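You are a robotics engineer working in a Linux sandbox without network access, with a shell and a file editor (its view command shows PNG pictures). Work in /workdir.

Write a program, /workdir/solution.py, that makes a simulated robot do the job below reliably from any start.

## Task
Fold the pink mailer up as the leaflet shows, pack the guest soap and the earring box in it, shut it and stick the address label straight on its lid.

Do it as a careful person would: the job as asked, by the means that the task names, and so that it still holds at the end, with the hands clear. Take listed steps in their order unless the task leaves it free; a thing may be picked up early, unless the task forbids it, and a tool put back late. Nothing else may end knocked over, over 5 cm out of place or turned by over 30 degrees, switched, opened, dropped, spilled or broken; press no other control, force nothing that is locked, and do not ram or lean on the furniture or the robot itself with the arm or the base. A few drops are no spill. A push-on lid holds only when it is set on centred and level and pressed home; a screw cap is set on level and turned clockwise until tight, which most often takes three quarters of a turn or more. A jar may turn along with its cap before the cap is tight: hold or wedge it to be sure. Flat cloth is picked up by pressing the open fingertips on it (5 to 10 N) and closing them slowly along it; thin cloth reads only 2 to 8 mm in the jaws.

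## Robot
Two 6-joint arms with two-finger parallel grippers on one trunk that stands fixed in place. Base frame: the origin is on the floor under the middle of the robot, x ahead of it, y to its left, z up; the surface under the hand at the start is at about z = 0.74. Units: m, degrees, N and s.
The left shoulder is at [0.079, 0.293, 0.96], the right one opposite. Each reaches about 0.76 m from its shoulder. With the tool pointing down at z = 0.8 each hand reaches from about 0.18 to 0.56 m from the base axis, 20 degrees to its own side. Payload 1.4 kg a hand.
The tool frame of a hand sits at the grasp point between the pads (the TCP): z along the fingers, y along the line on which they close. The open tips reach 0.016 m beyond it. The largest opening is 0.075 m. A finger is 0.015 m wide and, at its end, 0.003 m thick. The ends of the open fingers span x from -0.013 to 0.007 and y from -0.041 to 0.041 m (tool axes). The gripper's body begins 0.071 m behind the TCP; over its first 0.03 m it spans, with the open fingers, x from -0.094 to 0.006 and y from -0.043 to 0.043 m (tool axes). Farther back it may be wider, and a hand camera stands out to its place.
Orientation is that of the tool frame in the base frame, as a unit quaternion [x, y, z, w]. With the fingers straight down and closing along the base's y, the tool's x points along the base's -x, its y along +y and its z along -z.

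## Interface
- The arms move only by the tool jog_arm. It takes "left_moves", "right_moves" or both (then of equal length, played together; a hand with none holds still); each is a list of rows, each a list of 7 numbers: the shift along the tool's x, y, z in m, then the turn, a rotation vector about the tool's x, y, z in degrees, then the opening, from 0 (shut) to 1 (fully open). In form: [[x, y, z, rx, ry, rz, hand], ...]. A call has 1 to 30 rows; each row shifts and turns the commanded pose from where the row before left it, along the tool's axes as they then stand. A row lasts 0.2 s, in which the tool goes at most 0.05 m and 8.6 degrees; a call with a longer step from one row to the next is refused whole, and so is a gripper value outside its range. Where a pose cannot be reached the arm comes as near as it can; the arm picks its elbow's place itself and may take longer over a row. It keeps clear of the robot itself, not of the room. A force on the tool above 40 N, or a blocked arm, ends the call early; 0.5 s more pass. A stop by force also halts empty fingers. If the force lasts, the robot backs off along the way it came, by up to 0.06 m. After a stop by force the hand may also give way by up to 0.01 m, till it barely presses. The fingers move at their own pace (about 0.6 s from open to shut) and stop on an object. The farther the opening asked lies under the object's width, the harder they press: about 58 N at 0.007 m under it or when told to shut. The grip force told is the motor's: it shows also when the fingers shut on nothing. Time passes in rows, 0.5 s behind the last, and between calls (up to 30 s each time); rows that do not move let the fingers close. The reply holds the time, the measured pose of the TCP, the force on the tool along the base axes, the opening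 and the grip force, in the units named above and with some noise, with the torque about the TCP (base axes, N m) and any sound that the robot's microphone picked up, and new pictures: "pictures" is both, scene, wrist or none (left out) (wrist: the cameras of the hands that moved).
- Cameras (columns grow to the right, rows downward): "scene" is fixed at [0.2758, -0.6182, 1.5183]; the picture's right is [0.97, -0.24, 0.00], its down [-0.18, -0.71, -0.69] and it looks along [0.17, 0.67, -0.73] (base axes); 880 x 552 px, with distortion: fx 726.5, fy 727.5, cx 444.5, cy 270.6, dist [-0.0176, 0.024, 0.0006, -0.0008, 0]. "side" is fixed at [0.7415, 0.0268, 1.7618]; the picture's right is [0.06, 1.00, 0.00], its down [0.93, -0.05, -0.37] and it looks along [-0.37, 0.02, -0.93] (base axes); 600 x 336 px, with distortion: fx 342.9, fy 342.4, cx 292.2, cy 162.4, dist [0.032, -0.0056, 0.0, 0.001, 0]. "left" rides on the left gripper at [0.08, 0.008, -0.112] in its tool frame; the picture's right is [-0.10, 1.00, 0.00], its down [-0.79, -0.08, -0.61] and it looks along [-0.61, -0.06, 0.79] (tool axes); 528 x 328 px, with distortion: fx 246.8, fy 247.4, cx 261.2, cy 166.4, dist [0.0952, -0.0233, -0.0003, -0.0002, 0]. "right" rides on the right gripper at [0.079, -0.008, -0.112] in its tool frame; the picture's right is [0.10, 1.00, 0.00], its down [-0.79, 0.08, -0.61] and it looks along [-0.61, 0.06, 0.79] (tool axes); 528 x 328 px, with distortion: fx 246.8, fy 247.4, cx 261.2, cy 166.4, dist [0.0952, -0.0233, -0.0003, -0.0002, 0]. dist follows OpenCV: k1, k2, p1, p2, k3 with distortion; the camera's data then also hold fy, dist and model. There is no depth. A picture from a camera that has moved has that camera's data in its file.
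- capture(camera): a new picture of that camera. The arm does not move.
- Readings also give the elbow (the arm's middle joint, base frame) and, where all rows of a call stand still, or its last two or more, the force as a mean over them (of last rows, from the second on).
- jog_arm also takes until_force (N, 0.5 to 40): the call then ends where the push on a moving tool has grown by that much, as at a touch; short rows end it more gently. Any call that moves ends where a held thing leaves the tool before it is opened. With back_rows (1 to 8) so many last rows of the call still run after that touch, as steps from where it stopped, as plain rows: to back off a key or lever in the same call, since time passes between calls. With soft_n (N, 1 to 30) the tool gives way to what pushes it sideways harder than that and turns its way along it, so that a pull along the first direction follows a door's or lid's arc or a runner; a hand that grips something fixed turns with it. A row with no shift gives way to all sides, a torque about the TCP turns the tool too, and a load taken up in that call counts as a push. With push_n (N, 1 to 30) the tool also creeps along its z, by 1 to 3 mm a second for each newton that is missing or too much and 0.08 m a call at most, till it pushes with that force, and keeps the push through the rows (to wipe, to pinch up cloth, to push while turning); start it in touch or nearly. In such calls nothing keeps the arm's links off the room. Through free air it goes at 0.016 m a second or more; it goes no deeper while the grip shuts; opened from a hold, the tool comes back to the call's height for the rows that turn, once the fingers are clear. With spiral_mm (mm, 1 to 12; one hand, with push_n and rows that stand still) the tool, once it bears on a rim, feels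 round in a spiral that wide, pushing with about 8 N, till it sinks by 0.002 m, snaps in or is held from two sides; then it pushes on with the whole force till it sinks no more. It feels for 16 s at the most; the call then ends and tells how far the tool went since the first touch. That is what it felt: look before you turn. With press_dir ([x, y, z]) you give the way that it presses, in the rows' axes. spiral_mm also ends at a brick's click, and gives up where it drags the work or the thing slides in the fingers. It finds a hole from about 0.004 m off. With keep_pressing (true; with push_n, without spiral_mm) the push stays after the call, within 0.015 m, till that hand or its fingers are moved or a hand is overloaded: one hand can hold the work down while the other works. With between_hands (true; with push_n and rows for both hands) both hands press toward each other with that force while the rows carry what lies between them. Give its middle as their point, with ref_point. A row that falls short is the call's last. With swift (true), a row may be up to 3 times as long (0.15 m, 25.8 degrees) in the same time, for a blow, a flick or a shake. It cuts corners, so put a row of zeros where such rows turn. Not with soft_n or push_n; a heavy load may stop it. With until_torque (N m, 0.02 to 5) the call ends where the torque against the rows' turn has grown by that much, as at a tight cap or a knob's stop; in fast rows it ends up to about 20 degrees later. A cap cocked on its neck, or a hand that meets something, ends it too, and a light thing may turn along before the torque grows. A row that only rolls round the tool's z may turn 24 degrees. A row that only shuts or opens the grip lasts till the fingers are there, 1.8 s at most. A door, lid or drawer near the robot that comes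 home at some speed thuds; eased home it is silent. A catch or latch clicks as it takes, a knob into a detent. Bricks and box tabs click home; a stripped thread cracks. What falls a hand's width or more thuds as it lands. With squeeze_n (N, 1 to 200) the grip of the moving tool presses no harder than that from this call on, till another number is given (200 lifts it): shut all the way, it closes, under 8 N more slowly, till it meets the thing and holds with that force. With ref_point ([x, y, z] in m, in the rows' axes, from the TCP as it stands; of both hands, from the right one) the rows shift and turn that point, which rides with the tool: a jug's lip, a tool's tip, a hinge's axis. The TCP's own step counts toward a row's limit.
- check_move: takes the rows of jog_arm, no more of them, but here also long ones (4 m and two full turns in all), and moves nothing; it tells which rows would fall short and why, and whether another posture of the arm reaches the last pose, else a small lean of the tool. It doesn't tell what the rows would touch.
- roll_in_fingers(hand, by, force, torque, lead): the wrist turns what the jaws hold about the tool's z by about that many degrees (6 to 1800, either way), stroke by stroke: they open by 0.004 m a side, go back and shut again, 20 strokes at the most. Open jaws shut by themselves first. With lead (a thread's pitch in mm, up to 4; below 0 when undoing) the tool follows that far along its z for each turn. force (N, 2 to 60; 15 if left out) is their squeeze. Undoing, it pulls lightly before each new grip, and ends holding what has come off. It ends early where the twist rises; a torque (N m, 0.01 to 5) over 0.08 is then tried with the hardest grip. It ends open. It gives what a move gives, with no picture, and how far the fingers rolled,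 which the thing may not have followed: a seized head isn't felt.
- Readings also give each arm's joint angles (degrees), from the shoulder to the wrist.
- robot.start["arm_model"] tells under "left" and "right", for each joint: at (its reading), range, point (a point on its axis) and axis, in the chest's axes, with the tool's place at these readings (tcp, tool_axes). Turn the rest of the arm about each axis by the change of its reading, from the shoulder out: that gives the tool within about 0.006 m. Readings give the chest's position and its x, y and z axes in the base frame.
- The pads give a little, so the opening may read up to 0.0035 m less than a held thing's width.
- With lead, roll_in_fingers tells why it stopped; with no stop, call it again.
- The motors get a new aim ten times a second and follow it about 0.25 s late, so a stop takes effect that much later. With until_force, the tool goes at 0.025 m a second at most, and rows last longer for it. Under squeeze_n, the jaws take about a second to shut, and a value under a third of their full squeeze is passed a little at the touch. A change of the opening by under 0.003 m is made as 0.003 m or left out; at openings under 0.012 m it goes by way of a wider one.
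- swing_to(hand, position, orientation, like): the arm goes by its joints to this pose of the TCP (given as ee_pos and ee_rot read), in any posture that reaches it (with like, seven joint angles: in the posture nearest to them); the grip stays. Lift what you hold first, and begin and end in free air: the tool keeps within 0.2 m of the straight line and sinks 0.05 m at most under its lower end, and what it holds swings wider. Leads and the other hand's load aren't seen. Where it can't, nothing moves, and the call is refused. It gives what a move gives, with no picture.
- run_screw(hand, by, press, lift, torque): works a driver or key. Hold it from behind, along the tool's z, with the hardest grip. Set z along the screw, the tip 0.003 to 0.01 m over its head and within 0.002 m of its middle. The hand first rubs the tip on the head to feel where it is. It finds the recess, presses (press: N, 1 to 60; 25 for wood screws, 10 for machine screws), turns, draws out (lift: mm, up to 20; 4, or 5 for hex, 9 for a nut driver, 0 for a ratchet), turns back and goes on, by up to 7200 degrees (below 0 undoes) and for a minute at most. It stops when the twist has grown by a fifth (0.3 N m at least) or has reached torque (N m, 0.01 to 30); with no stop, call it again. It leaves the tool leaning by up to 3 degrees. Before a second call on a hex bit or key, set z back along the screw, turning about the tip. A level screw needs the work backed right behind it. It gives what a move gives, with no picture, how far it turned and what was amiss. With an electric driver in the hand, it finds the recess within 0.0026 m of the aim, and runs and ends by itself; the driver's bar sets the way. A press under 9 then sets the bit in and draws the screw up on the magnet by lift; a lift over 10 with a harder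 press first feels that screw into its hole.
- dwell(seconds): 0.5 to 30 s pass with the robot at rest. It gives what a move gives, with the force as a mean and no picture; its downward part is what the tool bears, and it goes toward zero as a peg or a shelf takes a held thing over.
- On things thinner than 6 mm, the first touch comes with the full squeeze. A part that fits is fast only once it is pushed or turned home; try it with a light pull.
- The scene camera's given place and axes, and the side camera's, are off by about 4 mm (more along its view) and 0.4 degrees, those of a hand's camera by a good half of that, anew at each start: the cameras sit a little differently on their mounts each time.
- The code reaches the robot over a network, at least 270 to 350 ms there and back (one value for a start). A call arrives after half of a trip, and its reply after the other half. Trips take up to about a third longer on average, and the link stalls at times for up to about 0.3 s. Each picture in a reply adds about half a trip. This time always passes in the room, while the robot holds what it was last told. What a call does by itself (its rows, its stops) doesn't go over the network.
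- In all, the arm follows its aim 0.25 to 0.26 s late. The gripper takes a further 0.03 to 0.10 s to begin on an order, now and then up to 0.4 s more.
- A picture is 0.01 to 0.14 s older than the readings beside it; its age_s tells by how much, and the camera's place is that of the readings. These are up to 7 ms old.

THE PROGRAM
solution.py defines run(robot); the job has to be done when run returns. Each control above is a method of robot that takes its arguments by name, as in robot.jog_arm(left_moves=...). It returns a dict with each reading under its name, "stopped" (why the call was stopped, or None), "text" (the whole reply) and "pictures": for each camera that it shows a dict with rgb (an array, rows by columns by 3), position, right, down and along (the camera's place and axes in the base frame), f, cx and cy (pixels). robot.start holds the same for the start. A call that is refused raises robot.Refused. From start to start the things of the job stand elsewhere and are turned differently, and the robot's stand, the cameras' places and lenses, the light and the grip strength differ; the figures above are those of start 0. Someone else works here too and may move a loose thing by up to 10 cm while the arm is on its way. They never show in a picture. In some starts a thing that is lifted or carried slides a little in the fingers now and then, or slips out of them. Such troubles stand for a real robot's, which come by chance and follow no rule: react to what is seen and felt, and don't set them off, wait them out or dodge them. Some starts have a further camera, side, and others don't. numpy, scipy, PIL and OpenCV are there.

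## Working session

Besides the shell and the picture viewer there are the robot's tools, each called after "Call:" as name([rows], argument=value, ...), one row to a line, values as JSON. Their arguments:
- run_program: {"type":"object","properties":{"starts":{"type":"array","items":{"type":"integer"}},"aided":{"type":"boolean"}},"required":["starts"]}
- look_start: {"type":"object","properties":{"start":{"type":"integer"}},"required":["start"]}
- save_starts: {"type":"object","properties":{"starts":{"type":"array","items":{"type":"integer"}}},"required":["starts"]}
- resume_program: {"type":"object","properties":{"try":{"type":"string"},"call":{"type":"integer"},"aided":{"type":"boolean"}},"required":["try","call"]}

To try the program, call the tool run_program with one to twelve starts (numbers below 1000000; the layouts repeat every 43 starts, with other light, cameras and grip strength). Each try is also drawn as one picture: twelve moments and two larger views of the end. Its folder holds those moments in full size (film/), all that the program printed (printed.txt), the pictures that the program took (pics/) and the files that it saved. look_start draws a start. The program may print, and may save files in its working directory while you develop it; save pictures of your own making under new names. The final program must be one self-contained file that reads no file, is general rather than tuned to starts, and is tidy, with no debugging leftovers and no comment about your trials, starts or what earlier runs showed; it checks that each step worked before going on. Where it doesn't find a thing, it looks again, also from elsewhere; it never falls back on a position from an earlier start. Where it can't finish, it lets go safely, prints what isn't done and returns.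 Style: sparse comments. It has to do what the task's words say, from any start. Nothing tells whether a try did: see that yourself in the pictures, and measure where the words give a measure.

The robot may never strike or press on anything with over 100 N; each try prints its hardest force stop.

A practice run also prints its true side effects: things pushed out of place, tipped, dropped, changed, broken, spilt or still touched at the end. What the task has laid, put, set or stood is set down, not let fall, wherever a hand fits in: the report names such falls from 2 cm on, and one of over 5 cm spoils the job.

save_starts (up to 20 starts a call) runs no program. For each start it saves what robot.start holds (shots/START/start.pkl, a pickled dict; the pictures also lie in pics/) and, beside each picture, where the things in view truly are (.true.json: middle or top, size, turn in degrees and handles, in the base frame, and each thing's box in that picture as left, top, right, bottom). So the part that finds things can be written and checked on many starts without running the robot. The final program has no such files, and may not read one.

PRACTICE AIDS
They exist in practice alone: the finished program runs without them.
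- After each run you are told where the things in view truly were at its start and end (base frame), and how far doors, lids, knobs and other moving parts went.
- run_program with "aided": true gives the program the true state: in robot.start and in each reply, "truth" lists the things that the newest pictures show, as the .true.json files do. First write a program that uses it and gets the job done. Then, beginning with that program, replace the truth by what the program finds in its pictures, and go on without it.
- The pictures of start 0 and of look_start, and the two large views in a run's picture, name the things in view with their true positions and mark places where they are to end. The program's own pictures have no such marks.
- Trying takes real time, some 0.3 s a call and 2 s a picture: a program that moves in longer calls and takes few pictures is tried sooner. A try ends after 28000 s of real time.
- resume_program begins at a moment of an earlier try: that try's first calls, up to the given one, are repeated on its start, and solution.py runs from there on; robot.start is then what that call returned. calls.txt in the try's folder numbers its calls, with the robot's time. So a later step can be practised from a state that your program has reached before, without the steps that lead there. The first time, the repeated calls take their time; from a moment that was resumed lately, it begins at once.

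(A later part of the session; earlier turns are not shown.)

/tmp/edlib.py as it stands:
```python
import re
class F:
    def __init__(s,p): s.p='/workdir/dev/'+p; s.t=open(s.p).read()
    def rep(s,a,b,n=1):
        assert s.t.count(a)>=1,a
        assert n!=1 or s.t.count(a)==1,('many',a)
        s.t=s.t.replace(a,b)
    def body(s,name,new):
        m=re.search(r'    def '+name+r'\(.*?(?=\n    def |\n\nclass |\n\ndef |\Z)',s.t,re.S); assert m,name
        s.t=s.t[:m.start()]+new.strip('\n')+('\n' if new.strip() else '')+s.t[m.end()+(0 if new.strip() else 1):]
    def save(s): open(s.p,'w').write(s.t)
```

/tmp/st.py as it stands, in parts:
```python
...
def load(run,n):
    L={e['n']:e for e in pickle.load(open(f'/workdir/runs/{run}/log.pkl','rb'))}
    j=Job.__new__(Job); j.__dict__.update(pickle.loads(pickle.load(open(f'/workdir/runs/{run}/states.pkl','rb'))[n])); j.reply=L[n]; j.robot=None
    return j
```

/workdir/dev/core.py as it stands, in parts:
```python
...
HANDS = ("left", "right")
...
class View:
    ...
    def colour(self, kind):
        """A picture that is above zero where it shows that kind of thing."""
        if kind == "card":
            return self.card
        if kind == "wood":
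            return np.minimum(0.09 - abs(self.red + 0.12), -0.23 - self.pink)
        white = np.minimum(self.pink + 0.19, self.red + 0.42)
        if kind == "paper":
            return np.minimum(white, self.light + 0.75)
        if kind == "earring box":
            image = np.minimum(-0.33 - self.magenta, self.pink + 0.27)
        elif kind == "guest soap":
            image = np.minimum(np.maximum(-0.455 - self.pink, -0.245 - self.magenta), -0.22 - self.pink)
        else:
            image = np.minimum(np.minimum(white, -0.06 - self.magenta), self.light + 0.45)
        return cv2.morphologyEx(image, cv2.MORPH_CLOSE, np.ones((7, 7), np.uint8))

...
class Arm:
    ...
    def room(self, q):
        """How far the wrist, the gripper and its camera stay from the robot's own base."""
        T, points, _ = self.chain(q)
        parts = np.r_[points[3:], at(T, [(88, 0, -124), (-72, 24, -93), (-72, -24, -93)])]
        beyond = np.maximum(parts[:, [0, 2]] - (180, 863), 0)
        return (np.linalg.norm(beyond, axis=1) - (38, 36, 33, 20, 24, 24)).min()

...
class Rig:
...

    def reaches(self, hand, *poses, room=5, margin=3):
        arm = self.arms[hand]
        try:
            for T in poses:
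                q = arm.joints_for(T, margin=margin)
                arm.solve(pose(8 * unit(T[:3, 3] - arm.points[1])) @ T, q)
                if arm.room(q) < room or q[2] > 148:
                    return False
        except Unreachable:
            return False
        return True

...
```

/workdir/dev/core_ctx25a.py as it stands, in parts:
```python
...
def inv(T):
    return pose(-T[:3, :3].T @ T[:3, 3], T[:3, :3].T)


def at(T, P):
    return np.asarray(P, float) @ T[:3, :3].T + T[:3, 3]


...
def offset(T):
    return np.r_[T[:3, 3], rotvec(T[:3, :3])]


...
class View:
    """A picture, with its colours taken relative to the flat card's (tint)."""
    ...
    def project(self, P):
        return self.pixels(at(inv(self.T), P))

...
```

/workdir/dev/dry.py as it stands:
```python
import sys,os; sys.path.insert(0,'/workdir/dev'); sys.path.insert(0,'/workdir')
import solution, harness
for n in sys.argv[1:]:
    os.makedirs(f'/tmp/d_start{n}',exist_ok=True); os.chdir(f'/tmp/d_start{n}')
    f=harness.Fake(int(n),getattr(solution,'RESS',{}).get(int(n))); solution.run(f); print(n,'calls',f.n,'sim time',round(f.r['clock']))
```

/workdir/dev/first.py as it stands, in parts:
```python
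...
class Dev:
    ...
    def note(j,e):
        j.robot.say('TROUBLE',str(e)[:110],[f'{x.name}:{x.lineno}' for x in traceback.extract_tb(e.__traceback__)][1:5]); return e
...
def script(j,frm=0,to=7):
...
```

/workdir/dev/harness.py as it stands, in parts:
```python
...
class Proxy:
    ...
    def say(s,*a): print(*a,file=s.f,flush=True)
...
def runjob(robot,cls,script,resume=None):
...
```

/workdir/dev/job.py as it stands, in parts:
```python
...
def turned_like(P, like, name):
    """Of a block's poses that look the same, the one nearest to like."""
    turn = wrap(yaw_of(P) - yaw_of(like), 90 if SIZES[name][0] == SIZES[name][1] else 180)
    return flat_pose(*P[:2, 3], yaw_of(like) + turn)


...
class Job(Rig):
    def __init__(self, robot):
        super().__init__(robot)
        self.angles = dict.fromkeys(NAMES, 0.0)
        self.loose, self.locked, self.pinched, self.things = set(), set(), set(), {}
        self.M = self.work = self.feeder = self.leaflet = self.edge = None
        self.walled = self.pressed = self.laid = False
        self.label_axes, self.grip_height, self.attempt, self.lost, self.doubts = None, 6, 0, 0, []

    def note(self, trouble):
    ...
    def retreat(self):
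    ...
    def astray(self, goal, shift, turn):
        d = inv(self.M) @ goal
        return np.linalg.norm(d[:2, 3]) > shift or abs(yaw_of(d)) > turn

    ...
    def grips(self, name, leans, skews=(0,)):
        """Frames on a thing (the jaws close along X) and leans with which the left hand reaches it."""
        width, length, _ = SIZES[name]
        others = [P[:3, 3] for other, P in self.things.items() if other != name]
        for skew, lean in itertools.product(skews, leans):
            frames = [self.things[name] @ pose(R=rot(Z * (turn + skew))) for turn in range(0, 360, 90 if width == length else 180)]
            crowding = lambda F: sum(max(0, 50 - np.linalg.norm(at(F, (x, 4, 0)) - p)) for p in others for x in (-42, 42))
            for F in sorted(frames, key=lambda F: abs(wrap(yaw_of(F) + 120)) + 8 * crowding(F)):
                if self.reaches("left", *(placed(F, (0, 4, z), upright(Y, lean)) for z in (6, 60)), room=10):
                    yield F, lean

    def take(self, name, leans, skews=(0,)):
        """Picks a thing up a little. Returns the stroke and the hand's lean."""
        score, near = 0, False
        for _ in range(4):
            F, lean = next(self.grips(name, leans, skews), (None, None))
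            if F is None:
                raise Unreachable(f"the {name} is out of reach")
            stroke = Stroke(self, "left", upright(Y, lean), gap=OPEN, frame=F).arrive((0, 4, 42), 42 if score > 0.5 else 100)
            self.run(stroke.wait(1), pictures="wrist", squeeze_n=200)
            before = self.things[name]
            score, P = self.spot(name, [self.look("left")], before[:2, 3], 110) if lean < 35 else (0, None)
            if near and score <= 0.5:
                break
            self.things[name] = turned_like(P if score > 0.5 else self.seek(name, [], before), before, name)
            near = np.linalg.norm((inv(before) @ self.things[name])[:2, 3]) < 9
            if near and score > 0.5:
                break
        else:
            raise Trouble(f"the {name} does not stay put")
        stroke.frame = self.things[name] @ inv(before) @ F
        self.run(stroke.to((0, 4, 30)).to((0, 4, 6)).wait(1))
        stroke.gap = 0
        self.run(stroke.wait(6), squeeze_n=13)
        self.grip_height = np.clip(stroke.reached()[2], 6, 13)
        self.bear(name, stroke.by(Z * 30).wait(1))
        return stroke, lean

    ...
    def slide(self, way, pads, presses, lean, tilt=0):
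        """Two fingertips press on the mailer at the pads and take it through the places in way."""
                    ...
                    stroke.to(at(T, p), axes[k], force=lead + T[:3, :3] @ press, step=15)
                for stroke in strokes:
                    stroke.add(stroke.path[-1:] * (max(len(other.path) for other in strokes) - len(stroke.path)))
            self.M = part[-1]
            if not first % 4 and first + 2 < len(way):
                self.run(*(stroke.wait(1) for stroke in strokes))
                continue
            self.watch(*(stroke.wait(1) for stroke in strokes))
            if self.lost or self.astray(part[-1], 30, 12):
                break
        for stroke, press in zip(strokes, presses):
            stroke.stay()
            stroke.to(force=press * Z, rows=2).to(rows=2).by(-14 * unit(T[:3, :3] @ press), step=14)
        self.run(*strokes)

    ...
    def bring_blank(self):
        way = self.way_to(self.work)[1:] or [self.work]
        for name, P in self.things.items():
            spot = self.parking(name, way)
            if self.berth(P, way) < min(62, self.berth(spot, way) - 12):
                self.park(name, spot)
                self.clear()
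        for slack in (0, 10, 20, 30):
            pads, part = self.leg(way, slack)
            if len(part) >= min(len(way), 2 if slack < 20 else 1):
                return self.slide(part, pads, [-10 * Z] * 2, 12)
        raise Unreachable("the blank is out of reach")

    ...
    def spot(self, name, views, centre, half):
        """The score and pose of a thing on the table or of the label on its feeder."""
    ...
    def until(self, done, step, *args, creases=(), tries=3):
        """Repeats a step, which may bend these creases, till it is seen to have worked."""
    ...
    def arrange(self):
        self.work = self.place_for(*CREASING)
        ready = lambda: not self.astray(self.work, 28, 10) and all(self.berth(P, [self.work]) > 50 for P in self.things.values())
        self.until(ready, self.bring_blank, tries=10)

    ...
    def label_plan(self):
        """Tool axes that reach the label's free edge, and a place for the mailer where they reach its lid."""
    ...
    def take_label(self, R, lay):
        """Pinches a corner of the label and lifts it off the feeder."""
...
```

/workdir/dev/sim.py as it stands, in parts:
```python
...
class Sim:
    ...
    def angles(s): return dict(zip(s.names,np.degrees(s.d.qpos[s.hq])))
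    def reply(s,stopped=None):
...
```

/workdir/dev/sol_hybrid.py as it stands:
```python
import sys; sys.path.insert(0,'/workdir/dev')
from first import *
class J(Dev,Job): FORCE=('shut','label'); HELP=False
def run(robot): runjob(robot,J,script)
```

View /workdir/out/a.png

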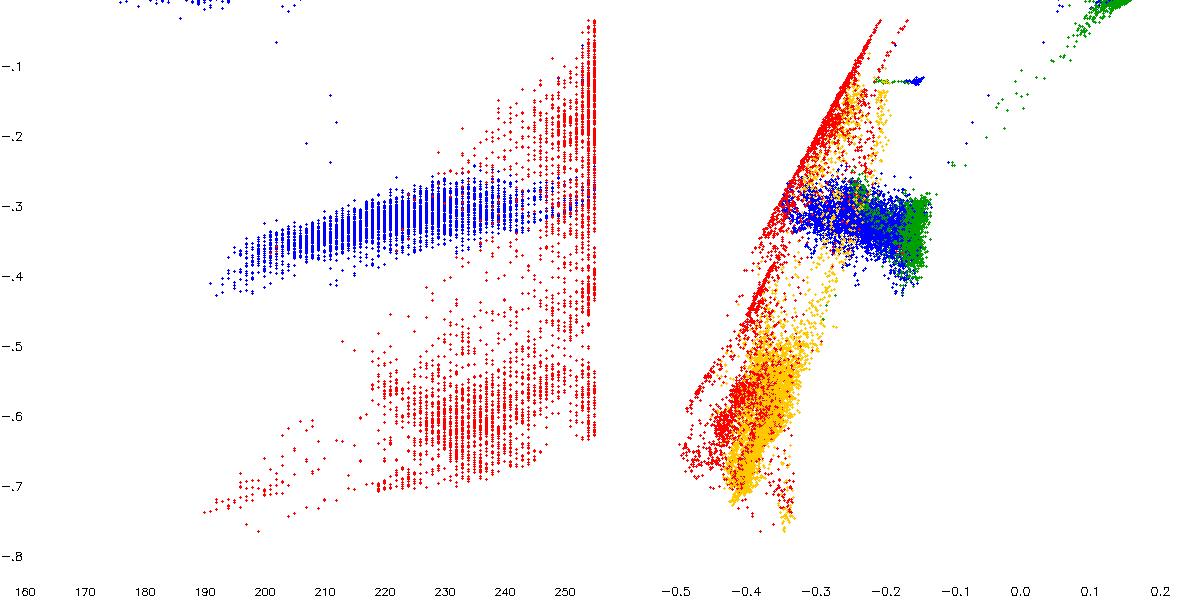

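```bash
cd /workdir; cat > /tmp/soapt.py <<'E'
import sys,pickle; sys.path.insert(0,'/workdir/dev')
from first import *
D=pickle.load(open('/tmp/soap.pkl','rb')); old=View.colour
def mk(g,p):
    def new(s,kind):
        if kind!='guest soap': return old(s,kind)
        image=np.minimum(np.maximum(-0.455-s.pink,-0.245-s.magenta),-0.22-s.pink)
        glaring=np.maximum(-0.455-s.pink,np.minimum((s.rgb[...,1]-np.float32(g))/50,p-s.pink))
        image=np.where(s.rgb[...,0]>248,glaring,image)
        return cv2.morphologyEx(image,cv2.MORPH_CLOSE,np.ones((7,7),np.uint8))
    return new
V=[old,mk(250.5,-.09),mk(247.5,-.09),mk(250.5,-.15)]; R=[]
for d in D:
    v=View(d['pic'],d['tint']); v.T=d['T']; P=d['P']; u=v.project(at(P,[Z*18]))[0]
    if not(0<u[0]<528 and 0<u[1]<328): continue
    row=[]
    for f in V:
        View.colour=f; take=d['tag'].startswith('take')
        s,Q=Job.spot(None,'guest soap',[v],P[:2,3] if take else (450,290),110 if take else 250); e=offset(inv(P)@turned_like(Q,P,'guest soap'))[[0,1,5]]
        row.append((s,np.hypot(*e[:2]),abs(e[2])))
    row=np.array(row); R.append(row)
    if (abs(row[0]-row[1])>(.08,4,5)).any(): print(d['run'],d['n'],d['tag'][:4],' | '.join('%.2f %3.0f %2.0f'%tuple(r) for r in row))
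R=np.array(R); print(len(R))
for k in range(len(V)): r=R[:,k]; print('good',((r[:,0]>.5)&(r[:,1]<8)).sum(),'sure',((r[:,0]>.72)&(r[:,1]<20)).sum(),'false',((r[:,0]>.5)&(r[:,1]>20)).sum(),'off',((r[:,0]>.5)&(r[:,1]>8)&(r[:,1]<20)).sum())
E
OMP_NUM_THREADS=1 python3 /tmp/soapt.py
```

```text
059_start192 5 surv 0.19 184 82 | 0.08 357 19 | 0.30 342 38 | 0.08 357 19
060_start186 145 take -0.16  99 82 | 0.15   4  2 | 0.17   4  2 | 0.15   4  2
060_start192 5 surv 0.19 184 82 | 0.04 358 38 | 0.33 360 42 | 0.04 358 38
066_start268 5 surv 0.63 357 21 | 0.46 328 18 | 0.41 356 17 | 0.46 328 18
066_start272 5 surv 0.55 177 36 | 0.46   3  1 | 0.46   3  1 | 0.46   3  1
066_start272 133 take 0.70   5  2 | 0.78   5  2 | 0.78   5  2 | 0.74   5  2
066_start272 145 take 0.16 160 29 | 0.14 154 57 | 0.14 154 57 | 0.14 154 57
066_start276 6 surv 0.33 223 86 | 0.29   5 20 | 0.48   4  1 | 0.21   9 54
066_start276 8 seek 0.32 274 18 | -0.07 429 86 | -0.07 433 86 | -0.07 429 86
066_start276 12 take 0.63  12  1 | 0.85  12  1 | 0.85  12  1 | 0.83  12  1
066_start276 13 take 0.28  13 16 | 0.37  20  1 | 0.48  20  2 | 0.37  20  1
066_start276 15 seek 0.27 108  9 | 0.41  12  1 | 0.41  12  1 | 0.14  13  6
066_start276 18 take 0.55  12  0 | 0.69  12  1 | 0.81  12  0 | 0.69  12  1
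066_start276 19 take 0.34   8 16 | 0.60  11  1 | 0.63  11  1 | 0.59  11  1
066_start276 21 seek 0.25  10  3 | 0.24  18 21 | 0.24  18 21 | 0.24  18 21
066_start276 25 take 0.60  12  0 | 0.85  12  0 | 0.85  12  0 | 0.85  12  0
066_start276 26 take 0.29 100  7 | 0.27  17  2 | 0.29  17  2 | 0.34  12 16
066_start276 29 seek 0.53 100  1 | 0.46   9  1 | 0.46   9  1 | 0.16 139 90
066_start276 32 take 0.60 131  9 | 0.83  13  0 | 0.82  13  0 | 0.69  12  1
066_start276 35 take 0.63  82 79 | -0.11 106  6 | -0.08 108 16 | -0.11 106  6
066_start276 168 seek 0.24 105  6 | 0.77   7  0 | 0.77   7  0 | 0.49   7  0
066_start276 171 take 0.62  12  0 | 0.81  12  0 | 0.87  12  0 | 0.81  12  0
066_start276 172 take 0.27  13 16 | 0.47  20  2 | 0.49  20  2 | 0.47  20  2
066_start276 174 seek 0.27  94 67 | 0.71   7  1 | 0.75   7  0 | 0.58   7  1
066_start276 177 take 0.63  13  1 | 0.88  13  0 | 0.88  13  0 | 0.86  13  0
066_start276 180 take 0.52   9  1 | 0.77   9  0 | 0.78   9  0 | 0.77   9  0
303
good 212 sure 183 false 9 off 18
good 214 sure 191 false 4 off 20
good 214 sure 193 false 4 off 20
good 213 sure 189 false 4 off 20
```

```bash
cd /workdir; python3 - <<'E'
import pickle,numpy as np,sys
sys.path.insert(0,'dev')
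from first import *
L={e['n']:e for e in pickle.load(open('runs/066_start276/log.pkl','rb'))}
for n in (12,13,15,17,18,19,34,35,168,171,172,174,177,178,179,180,181,182):
    e=L[n]; R=Rotation.from_quat(e['left_ee_rot']).as_matrix(); print(n,e['tag'],np.round(e['left_joint angles']),np.round(1000*np.array(e['left_ee_pos'])),R[:,2].round(2),e['left_contact_force'])
E
python3 dev/show.py 066_start276 165-186 | sed -E 's/ [A-Z][A-Za-z]*=-?[0-9]+//g' | cut -c1-200; sed -n '/^class Arm/,/^class Calib/p' dev/core.py
```

```text
12 take:919 [10. 67.  0. 44. 54. 94. 12.] [586. 210. 790.] [ 0.3  0.  -1. ] [-7.0, 0.6, 1.3]
13 take:919 [10. 74.  0. 30. 61. 95. 13.] [599. 209. 786.] [ 0.3  0.  -1. ] [8.7, -2.0, -1.1]
15 seek:1205 [10. 52.  0. 37. 75. 92. 10.] [548. 209. 945.] [ 0.3 -0.  -1. ] [-4.6, 1.2, -1.7]
17 seek:1205 [-7. 19.  0. 88. 69. 89. -7.] [384. 341. 952.] [ 0.1 -0.  -1. ] [0.1, 0.2, -1.7]
18 take:919 [10. 69.  0. 40. 56. 95. 13.] [591. 210. 790.] [ 0.3  0.  -1. ] [-0.3, 0.4, 2.2]
19 take:919 [10. 74.  0. 31. 60. 95. 13.] [599. 208. 785.] [ 0.3  0.  -1. ] [8.5, -1.4, -1.1]
34 take:919 [  3.  20.   0. 125.  29.  87. -15.] [339. 287. 798.] [ 0.1 -0.1 -1. ] [0.6, 0.2, 1.8]
35 take:919 [  9.  20.   0. 126.  29.  88. -11.] [335. 258. 797.] [ 0.1 -0.1 -1. ] [-1.1, 0.4, 1.4]
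168 seek:1205 [ 5. 49.  0. 44. 72. 90.  5.] [546. 252. 942.] [ 0.3 -0.  -1. ] [-0.8, -0.1, -2.6]
171 take:919 [10. 68.  0. 42. 55. 95. 13.] [588. 213. 791.] [ 0.3  0.  -1. ] [-9.0, 1.7, 0.1]
172 take:919 [10. 74.  0. 30. 61. 95. 13.] [598. 213. 788.] [ 0.3  0.  -1. ] [9.1, -1.9, -1.0]
174 seek:1205 [ 6. 48.  0. 44. 72. 91.  6.] [545. 252. 942.] [ 0.3 -0.  -1. ] [0.0, 0.3, -2.6]
177 take:919 [10. 68.  0. 42. 56. 95. 13.] [589. 213. 790.] [ 0.3  0.  -1. ] [-9.3, 1.2, 0.7]
178 retreat:300 [ 10.   1.   0. 110.  66.  61. -78.] [325. 210. 951.] [-0.1 -0.5 -0.9] [-2.6, -0.2, -0.7]
179 pack:979 [ 10.   1.   0. 110.  66.  61. -78.] [325. 210. 951.] [-0.1 -0.5 -0.9] [-2.9, 0.8, -1.1]
180 take:919 [11. 57.  0. 66. 31. 98. 12.] [600. 211. 788.] [ 0.5  0.1 -0.9] [-1.8, 0.2, 1.6]
181 take:931 [11. 60.  0. 70. 24. 98. 12.] [597. 211. 752.] [ 0.5  0.1 -0.9] [-1.6, 0.5, 2.3]
182 take:933 [11. 60.  0. 70. 24. 98. 12.] [598. 210. 751.] [ 0.5  0.1 -0.9] [0.4, 0.6, 1.6]
== 066_start276

165 502s pack:979 r[347 -24 166] F[0 -2 0] w75 M(-11,-0,2) 
166 506s take:919 l[-244 306 48] F[0 0 2] w75 M(-11,-0,2) 
167 508s seek:1204 l[-246 310 130] F[0 1 -2] w75 M(-11,-0,2) 
168 510s seek:1205 l[-236 146 197] F[0 -1 -3] w0 M(-11,-0,2)  | find soap 0.54 [  11 -105    6]
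169 511s seek:1204 l[-236 146 197] F[0 -1 -2] w0 M(-11,-0,2) 
170 514s seek:1205 l[-323 -22 198] F[-1 5 1] w0 M(-11,-0,2)  | find soap 0.84 [0 0 0]
171 517s take:919 l[-198 193 47] F[-1 -9 0] w75 M(-11,-0,2) | find soap 0.63 [ -1 -12   0]
172 519s take:919 l[-198 203 44] F[1 9 -1] w75 M(-11,-0,2)  | find soap 0.27 [ 5 11 16]
173 521s seek:1204 l[-201 203 123] F[1 1 -3] w75 M(-11,-0,2) 
174 522s seek:1205 l[-236 145 196] F[0 0 -3] w0 M(-11,-0,2)  | find soap 0.57 [ 32 -88 -67]
175 524s seek:1204 l[-236 145 196] F[0 1 -1] w0 M(-11,-0,2) 
176 526s seek:1205 l[-324 -22 197] F[-2 5 1] w0 M(-11,-0,2)  | find soap 0.82 [ 1 -1  0]
177 529s take:919 l[-198 194 46] F[-1 -9 1] w75 M(-11,-0,2)  | find soap 0.62 [ -1 -13   0]
TROUBLE the guest soap does not stay put ['pack:981', 'park:966', 'take:929']
178 535s retreat:300 M(-11,-0,2)  | seeF 0.76 0.0s [ 2 -1  0] | find soap 0.13 [-130  103   76] | find soap 0.13 [-130  103   76]
179 537s pack:979 r[345 -28 169] F[1 0 2] w75 M(-11,-0,2) 
180 542s take:919 l[-197 206 48] F[0 -2 2] w74 M(-11,-0,2)  | find soap 0.52 [-3 -9  0]
181 544s take:931 l[-196 203 13] F[0 -2 2] w74 M(-11,-0,2) 
182 548s take:933 l[-196 204 11] F[-1 0 2] w45 M(-11,-0,2) soap(-196,184,9,98,t0) 
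183 550s bear:942 l[-196 203 36] F[0 0 -2] w45 M(-11,-0,2) soap(-196,183,33,98,t0) 
184 553s bear:942 l[-199 16 84] F[0 0 -3] w45 M(-11,-0,2) soap(-200,1,86,91,t0)  | see 0.83 0.0s [1 1 0]
186 556s bear:942 l[-33 18 81] F[-2 -5 1] w45 M(-10,-3,2,t1) soap(-32,-0,81,90,t0) 
class Arm:
    JOINTS = [0, 1, 3, 4, 5, 6]
    STIFFNESS = vec(270, 400, 300, 17, 14, 9)

    def __init__(self, model, chest):
        pick = lambda key: np.array(model[key], float)[self.JOINTS]
        self.home, self.limits = pick("at"), pick("range")
        self.points = at(chest, 1000 * pick("point"))
        self.axes = np.array([chest[:3, :3] @ unit(a) for a in pick("axis")])
        axes = Rotation.from_matrix(np.array(model["tool_axes"]).T).as_matrix()
        self.tool = chest @ pose(1000 * np.array(model["tcp"]), axes)
        self.error = np.zeros(6)
        self.mount = np.eye(4)

    def chain(self, q):
        T, points, axes = np.eye(4), [], []
        for p, a, turn in zip(self.points, self.axes, q - self.home):
            points.append(at(T, p))
            axes.append(T[:3, :3] @ a)
            T = T @ about(p, a * turn)
        return T @ self.tool, np.array(points), np.array(axes)

    def forward(self, q):
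        return self.chain(q)[0]

    def guess(self, T):
        wrist = at(T, (-43, 0, -167))[:2] - self.points[0, :2]
        heading = np.degrees(np.arctan2(wrist[1], wrist[0]))
        roll = wrap(np.degrees(np.arctan2(-T[1, 0], -T[0, 0])) - heading)
        sense = np.sign(self.axes[0, 2])
        return vec(sense * heading, 35, 80, 50, 90, -sense * np.clip(roll, -110, 110))

    def solve(self, T, near=None):
        for q in ([] if near is None else [near]) + [self.guess(T)]:
            for _ in range(30):
                C, points, axes = self.chain(q)
                e = np.r_[T[:3, 3] - C[:3, 3], 3 * rotvec(T[:3, :3] @ C[:3, :3].T)]
                if e @ e < 0.003:
                    return q
                J = np.c_[np.radians(np.cross(axes, C[:3, 3] - points)), 3 * axes].T
                dq = np.linalg.solve(J.T @ J + 0.002 * np.eye(6), J.T @ e)
                q = np.clip(q + dq * min(1, 25 / abs(dq).max()), self.limits[:, 0] - 6, self.limits[:, 1] + 6)
        raise Unreachable("a pose is out of reach")

    def joints_for(self, T, near=None, margin=0.5):
        """The joint readings at which the tool truly is at T."""
        q = self.solve(T, near) - self.error
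        if (q < self.limits[:, 0] + margin).any() or (q > self.limits[:, 1] - margin).any():
            raise Unreachable("a pose lies beyond a joint's range")
        return q

    def joints_near(self, T, near, tip):
        """As joints_for, but where that fails the tool may turn a little about its tip."""
        def miss(q):
            C = self.forward(q + self.error)
            return np.r_[at(C, tip) - at(T, tip), 0.3 * rotvec(C[:3, :3] @ T[:3, :3].T)]

        try:
            return self.joints_for(T, near)
        except Unreachable:
            low, high = self.limits[:, 0] + (1, 1, 20, 1, 1, 1), self.limits[:, 1] - 1
            fit = least_squares(miss, np.clip(near, low, high), bounds=(low, high), max_nfev=25)
            if np.linalg.norm(fit.fun) > 4.5:
                raise
            return fit.x

    def room(self, q):
        """How far the wrist, the gripper and its camera stay from the robot's own base."""
        T, points, _ = self.chain(q)
        parts = np.r_[points[3:], at(T, [(88, 0, -124), (-72, 24, -93), (-72, -24, -93)])]
        beyond = np.maximum(parts[:, [0, 2]] - (180, 863), 0)
        return (np.linalg.norm(beyond, axis=1) - (38, 36, 33, 20, 24, 24)).min()

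    def hull(self, q):
        """Balls (centres, radii) that cover the hand and the forearm."""
        T, points, _ = self.chain(q)
        hand = np.array([(-1, 0, 12, 6), (-12, 0, -20, 18), (-18, 0, -55, 28), (-55, 0, -60, 24), (88, 0, -124, 20),
                         (40, 0, -124, 10), (-43, 0, -120, 33), *((x, y, -93, 24) for x in (-16, -72) for y in (-24, 24))])
        links = [a + s * (b - a) for a, b in zip(points[2:], points[3:]) for s in (0.25, 0.5, 0.75, 1)]
        return np.r_[at(T, hand[:, :3]), links], np.r_[hand[:, 3], [37] * len(links)]

    def strain(self, q, force, tip, moment):
        """How far the soft joints' aim has to lead for the tool's tip to exert that force and moment."""
        T, points, axes = self.chain(q + self.error)
        return np.degrees((np.cross(axes, at(T, tip) - points) @ force / 1000 + axes @ moment) / self.STIFFNESS)

    def truly(self, q, reading):
        return self.forward(q + self.error) @ inv(self.forward(q)) @ reading


class Calibration:
```

```bash
cd /workdir; cp dev/core.py dev/core_ctx26a.py; cat > /tmp/e2.py <<'E'
exec(open('/tmp/edlib.py').read())
f=F('core.py')
f.rep("""            image = np.minimum(np.maximum(-0.455 - self.pink, -0.245 - self.magenta), -0.22 - self.pink)
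""","""            glaring = np.minimum((self.rgb[..., 1] - np.float32(248.5)) / 50, -0.09 - self.pink)
            yellow = np.where(self.rgb[..., 0] > 248, glaring, np.minimum(-0.245 - self.magenta, -0.22 - self.pink))
            image = np.maximum(-0.455 - self.pink, yellow)
""")
f.rep("def reaches(self, hand, *poses, room=5, margin=3):","def reaches(self, hand, *poses, room=5, margin=3, elbow=0):")
f.rep("if arm.room(q) < room or q[2] > 148:","if arm.room(q) < room or not elbow < q[2] < 148:")
f.save()
f=F('job.py')
f.rep("for skew, lean in itertools.product(skews, leans):","for elbow, skew, lean in itertools.product((42, 0), skews, leans):")
f.rep("for z in (6, 60)), room=10):\n                    yield","for z in (6, 60)), room=10, elbow=elbow):\n                    yield")
f.rep("""        score, near = 0, False
        for _ in range(4):""","""        score, near = 0, False
        for leeway in (9, 9, 14, 20):""")
f.rep("[:2, 3]) < 9\n            if near","[:2, 3]) < leeway\n            if near")
f.rep("""            if self.lost or self.astray(part[-1], 30, 12):
                break
""","""            if self.lost or self.astray(part[-1], 30, 12):
                weaker = min(HANDS, key=lambda hand: self.reply[hand + "_contact_force"][2])
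                self.bearing[weaker] = min(self.bearing[weaker] + 4, 18)
                break
""")
f.rep("return self.slide(part, pads, [-10 * Z] * 2, 12)","return self.slide(part, pads, [-self.bearing[hand] * Z for hand in HANDS], 12)")
f.rep("        self.walled = self.pressed = self.laid = False\n","        self.walled = self.pressed = self.laid = False\n        self.bearing = dict.fromkeys(HANDS, 10)\n")
f.rep("self.until(ready, self.bring_blank, tries=10)","self.until(ready, self.bring_blank, tries=12)")
f.save()
E
python3 /tmp/e2.py; grep -n "self.slide(" dev/job.py; sed -n 330,560p dev/job.py
```

```text
1154:                return self.slide(part, pads, [-self.bearing[hand] * Z for hand in HANDS], 12)
1163:        self.slide(way, [vec(s * 98, -front, 48) for s in (-1, 1)], [4 * X, -4 * X], 20, front)
        raise Unreachable("a flap is out of reach")

    def catch(self, hand, crease, R, pin, push=6):
        """Sets one fingertip on the table and lets it slide up against a flat flap's cut edge."""
        length = crease.length
        stroke = Stroke(self, hand, crease.tilted(R, 4), -crease.inward, OPEN)
        stroke.arrive(crease.point(-length - 6, 10), 70).to(crease.point(-length - 6, -2), force=-7 * Z, step=5)
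        self.run(stroke.wait(1))
        stroke.touched(0)
        stroke.to(crease.point(-length, 0), force=push * crease.inward - 7 * Z, rows=2)
        stroke.to(force=push * crease.inward - Z, rows=5)
        self.brace(pin, stroke)
        return stroke

    def brace(self, pin, stroke, share=0.6):
        """Lets the pinning hand lean against the stroke's push, row by row."""
        for force in stroke.forces[len(pin.path):]:
            pin.to(force=pin.force * Z - share * force * (1, 1, 0), rows=1, step=200)

    def lag(self, stroke, pin, ahead):
        """How far the fingertip, measured from the pinning one, lags behind its goal."""
        return (stroke.p - stroke.reached() - pin.p + pin.reached()) @ ahead

    def chase(self, stroke, pin, most, within=6):
        for _ in range(3):
            ahead = unit(stroke.force * (1, 1, 0))
            lag = self.lag(stroke, pin, ahead)
            force = stroke.force + 0.25 * lag * ahead
            if lag < within or np.linalg.norm(stroke.force[:2]) > most - 0.5:
                return
            force[:2] *= min(1, most / np.linalg.norm(force[:2]))
            self.brace(pin, stroke.to(force=force, rows=2).wait(1), 0.8)
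            self.run(stroke, pin)

    def carry(self, stroke, pin, crease, R, keys):
        """Takes a flap through the keys: angle, radius less its length, tilt, opening, thrust along it, push across it."""
        for angle, short, tilt, gap, thrust, push in keys:
            force = push * crease.along(angle + 90) - thrust * crease.along(angle)
            stroke.to(crease.arc(angle, crease.length - short) - Z, crease.tilted(R, tilt), gap, force, step=18)
        self.brace(pin, stroke)

    def let_up(self, stroke, pin, crease, start=155):
        for angle in range(start, 60, -20):
            stroke.to(crease.arc(angle, crease.length - 8), step=20)
        stroke.to(crease.arc(70, crease.length + 25), step=20)
        self.brace(pin, stroke)
        self.run(stroke, pin)

    def fold_back_ear(self, hand, thrust=10):
        s = SIDE[hand]
        crease = Crease((s * 90, 76), -s * X, 49)
        R = self.stance(hand, crease, Y, 3, (30, 50, 0), (60, 5, 20))
        pin = self.pin(OTHER[hand], (-s * 46, 82), 20, lean=30)
        self.watch(pin, self.aside(hand))
        pin.stay()
        pin.touched(CARD)
        if self.angles[hand + " back ear"] < 12:
            stroke = self.catch(hand, crease, R, pin)
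            self.carry(stroke, pin, crease, R, [(angle, 0, 4, OPEN, share * thrust, 1)
                                                for angle, share in ((8, 0.8), (20, 1), (35, 1), (50, 0.8))])
            self.carry(stroke, pin, crease, R, ((68, 0, 6, 55, 5, 2), (88, 4, 12, 35, 3, 2)))
        else:
            stroke = Stroke(self, hand, crease.tilted(R, 20), -crease.inward, 35).arrive(crease.point(-58, 4), 70)
            self.carry(stroke, pin, crease, R, [(angle, short, 20, 35, 0, 1) for angle, short in ((4, 4), (20, 7), (45, 10), (68, 10), (88, 10))])
        self.run(stroke, pin)
        self.carry(stroke, pin, crease, R, [(angle, 10, 20, 25, 0, push) for angle, push in ((108, 2), (130, 3), (150, 3), (171, 7))])
        self.run(stroke, pin)
        self.angles[hand + " back ear"] = 90
        self.let_up(stroke, pin, crease)

    def crease_back(self, hand):
        """Bends the back wall up once, so that the base rocks off the table when that wall is pressed down."""
        stroke, lean = self.take_back_ear(hand, 0, (34, 31), 0)
        self.haul(self.work, stroke)
        turn = 62 - lean
        self.turn_back(stroke, turn)
        self.run(stroke)
        self.turn_back(stroke, -0.55 * turn, 3)
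        self.angles.update(base=18, back=0)
        self.run(stroke.to(gap=36).wait(1).by(vec(0, -15, 55), step=25))

    def scoop(self, hand, crease, R, u, z, tilt=29):
        """Slides one open finger down past a raised edge at (u, z) and in under it."""
        slope, low = sin(tilt) / cos(tilt), np.clip(z / 3.4, 8, 16)
        stroke = Stroke(self, hand, crease.tilted(R, tilt), -crease.inward, OPEN)
        stroke.arrive(crease.point(u - 12 - 10 * slope, z + 10), 125)
        stroke.to(crease.point(u - 9 + (z - low) * slope, low), step=15)
        return stroke.to(crease.point(u + 3 + (z - low) * slope, low))

    def fold_front(self, hand):
        """Gets a finger under the front wall while the base is rocked up, then folds the wall right over."""
        s = SIDE[hand]
        crease, R = Crease((s * 40, -51.5), Y, 60.5), upright(-s * X, 26)
        on_base = lambda: self.pin(OTHER[hand], (-s * 30, 21), 22, 50, lean=33, tilt=-4, heading=35, above=26)
        raised = self.angles["front"] > 25
        pin = on_base() if raised else self.pin(OTHER[hand], (-s * 25, 84), 12, lean=32, tilt=-4, heading=30, above=28)
        self.rock(not raised)
        self.watch(pin, self.aside(hand))
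        pin.stay()
        _, y, z = at(self.in_panel("front"), (0, -112, 0))
        stroke = self.scoop(hand, crease, R, y + 51.5, min(z, 60))
        self.run(stroke)
        if not raised:
            pin = on_base()
            self.rock(False)
            self.angles["front"] = 12
            self.watch(pin, unsure=["front"])
            pin.stay()
        self.carry(stroke, pin, crease, R, (
            (34, 16, 28, OPEN, 0, 4), (56, 14, 28, 65, 0, 5), (76, 14, 24, 50, 0, 6),
            (94, 13, 21, 38, 0, 6), (112, 13, 21, 30, 0, 6)))
        self.run(stroke, pin)
        self.chase(stroke, pin, 10)
        self.angles["front"] = 95
        self.locate("front")
        if self.angles["front"] < 70:
            raise Trouble("the front wall did not come up")
        pin.stay()
        self.carry(stroke, pin, crease, R, ((134, 10, 21, 25, 0, 7), (143, 10, 21, 25, 0, 11)))
        self.run(stroke.wait(1), pin.to(force=-19 * Z, rows=2))
        # A crease sets the more, the farther and the longer it is bent.
        for force in (20, 27, 33, 37):
            self.run(stroke.rebase().to(force=force * crease.along(240), rows=3).wait(2))
            _, y, z = stroke.reached()
            bend = 180 - np.degrees(np.arctan2(z - CARD, y + 51.5))
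            if bend > 148.5 + 3 * (self.attempt and raised) or np.linalg.norm(self.reply[hand + "_contact_force"]) > 23:
                break
        self.reply = self.robot.dwell(seconds=float(np.interp(bend, (150, 154, 158, 163), (28, 18, 9, 4))))
        ears = np.interp(bend, (148, 163), (-12, -44))
        self.angles.update({"front": 87, "left front ear": ears, "right front ear": ears})
        self.let_up(stroke, pin, crease, 135)

    def crease_side(self, hand):
        """Gets a finger under the end of a side flap while the base is rocked up, and bends the flap up."""
        s = SIDE[hand]
        self.rock(True)
        self.watch(self.pin(OTHER[hand], (-s * 30, 84), 14, 110, lean=18, tilt=-3, heading=10, above=30), self.aside(hand))
        base, flap = self.in_panel("base"), Crease((s * 93.3, -30), -s * X, 128)
        _, y, z = at(base, flap.origin)
        crease = Crease((s * 93.3, y), -s * X, 128)
        depth = self.intrusion(at(self.M, [(s * 295, y, 0) for y in (-30, 0, 30)])).max()
        lean, tilt = (10, 20) if depth > -16 else (3, 29)
        R = self.stance(hand, crease, rot(s * Z * 25 * (depth > 0 or self.attempt % 2)) @ Y, lean, (-130, 8, tilt))
        stroke = self.scoop(hand, crease, R, -128, z + 128 * sin(self.angles[hand + " wall"]), tilt)
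        for angle, radius in ((2, 112), (14, 110), (28, 110), (42, 110), (55, 110), (67, 110), (78, 110)):
            stroke.to(at(base, flap.arc(angle, radius)), force=1.5 * flap.along(angle + 90), step=22)
        self.run(stroke)
        self.angles[hand + " wall"] = 34
        self.run(stroke.to(at(base, flap.arc(56, 116)), step=25).to(at(base, flap.arc(46, 160)), step=22))

    def fold_front_ear(self, hand):
        s = SIDE[hand]
        if self.angles[OTHER[hand] + " front ear"] > 45:
            pin = self.pin(OTHER[hand], (-s * 48, 20), 17, lean=27, above=22)
        else:
            # The fingers' taper keeps the wall from leaning in, where its ear would catch on the side flap.
            pin = self.pin(OTHER[hand], (-s * 55, 12), 0, lean=32, tilt=0, above=30, down=False)
            pin.to((-s * 55, 12, 10), step=10).to((-s * 55, -34, 10)).to((-s * 55, -34, CARD)).to(force=-17 * Z, rows=2)
        self.rock(False)
        self.watch(pin, self.aside(hand))
        lean = max(0.0, 58 * cos(self.angles["front"]))
        key = lambda x, y, z, tilt, gap: ((s * x, y, z), rot(X * tilt) @ upright(-s * X, 28), gap)
        way = [key(120, -97 - lean, 17, 12, 0), key(128, -78, 16, 14, 0), key(134, -56, 16, 18, 0), key(130, -36, 17, 18, 0),
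               key(118, -22, 22, 14, 42 + lean), key(97, -16, 26, 6, 42 + lean / 2), key(75, -22, 28, 0, 35),
               key(62, -34, 28, 0, 22)]
        stroke = Stroke(self, hand, way[0][1], Y).arrive(way[0][0])
        for k in way[1:]:
            stroke.to(*k)
        self.run(stroke)
        # The pinch turns the mailer a little, so the pinning fingertip has to be able to slip.
        pin.stay()
        self.run(stroke.wait(1).to(*key(58, -48, 28, 0, 4)).wait(1), pin.to(force=-8 * Z))
        self.angles[hand + " front ear"] = 92
        for p, R, gap in way[:3:-1]:
            stroke.to(p, R, gap + 3, step=18)
        pin.stay()
        self.run(stroke.by(Z * 65, step=30), pin.to(force=-14 * Z, rows=2))

    def take_back_ear(self, hand, angle, spot, lean):
        """Pinches a back ear at a spot (along the wall, off the wall) while the back wall stands at that angle."""
        p = at(panel_poses({"back": angle})["back"], (SIDE[hand] * 88.5, 51.5 + spot[0], spot[1]))
        while lean < 20 and not self.reaches(hand, *(placed(M, p + 40 * Z, upright(Y, lean)) for M in (self.M, self.work))):
            lean += 2
        stroke = Stroke(self, hand, upright(Y, lean), gap=36).arrive(p, 115)
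        self.run(stroke.to(gap=0).wait(1), squeeze_n=200)
        return stroke, lean

    def astray(self, goal, shift, turn):
        d = inv(self.M) @ goal
        return np.linalg.norm(d[:2, 3]) > shift or abs(yaw_of(d)) > turn

    def haul(self, goal, *strokes):
        """Slides the mailer to the goal by what the strokes' fingers hold."""
        for _ in range(2):
            if self.astray(goal, 10, 3):
                T = inv(self.M) @ goal
                for stroke in strokes:
                    stroke.to(at(T, stroke.p), T[:3, :3] @ stroke.R, force=-2 * Z, step=14).wait(1)
                self.M = goal
                self.watch(*strokes)
                for stroke in strokes:
                    stroke.rebase(True)

    def square(self):
        hand = "right" if self.angles["right back ear"] > 70 else "left"
        stroke, _ = self.take_back_ear(hand, self.angles["back"], (34, 31), 0)
        self.haul(self.work, stroke)
        self.run(stroke.to(gap=36).wait(1).by(vec(0, -10, 55), step=25))

    def turn_back(self, stroke, by, steps=10, force=3):
        T = about(vec(0, 51.5, CARD / 2), X * by / steps)
        for _ in range(steps):
            stroke.to(at(T, stroke.p), T[:3, :3] @ stroke.R, force=-force * Z)

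    def trim_back(self, stroke):
        """Leaves the lid leaning back a little, so that its wings stay clear of the side flaps."""
        for _ in range(4):
            lack = 85.5 - self.angles["back"] - np.clip(self.angles["lid"], -2, 5)
            if abs(lack) < 1.3:
                return
            self.turn_back(stroke, np.clip(1.2 * lack, -8, 15), 2, 14)
            self.angles["back"] += np.clip(lack, -6, 12)
            self.watch(stroke.wait(1))

    def raise_back(self, hand):
        """Turns the back wall up by its ears, hand over hand; this hand ends holding it down."""
        angle = self.angles["back"] * (self.angles["back"] > 28)
        first, lean = self.take_back_ear(OTHER[hand], angle, (34, 31), 0)
        if not angle:
            self.haul(self.work, first)
        turn = max(0, 56 - lean - angle)
```

```bash
cd /workdir; cp dev/sol_hybrid.py solution.py; export OMP_NUM_THREADS=1; for n in 8 16 34; do python3 dev/dry.py $n | tail -4; grep -E "TROUBLE|FAILED|Error" /tmp/d_start$n/log.txt; done
cat > solution.py <<'E'
import sys; sys.path.insert(0,'/workdir/dev')
from first import *
class J(Dev,Job): HELP=False
def fn(j):
    script(j,0,1); j.robot.force=True
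    j.angles['back']=0
    for j.attempt in range(3):
        try:
            take,lay,M=j.label_plan(); j.robot.say('pitch',np.degrees(np.arccos(abs(take[2,1]))).round())
            j.take_label(take,lay); j.robot.say('## GOT IT'); return
        except Trouble as e: j.note(e); j.retreat()
def run(robot): runjob(robot,J,fn)
E
```

```text
8 calls 206 sim time 615
call 25 clearance (20, 'rightcam', 'FEEDER', 0)
16 calls 194 sim time 586
call 35 clearance (23, 'rightcam', 'FEEDER', 5)
call 39 clearance (20, 'rightcam', 'FEEDER', 1)
call 40 clearance (22, 'rightcam', 'FEEDER', 0)
34 calls 208 sim time 617
```

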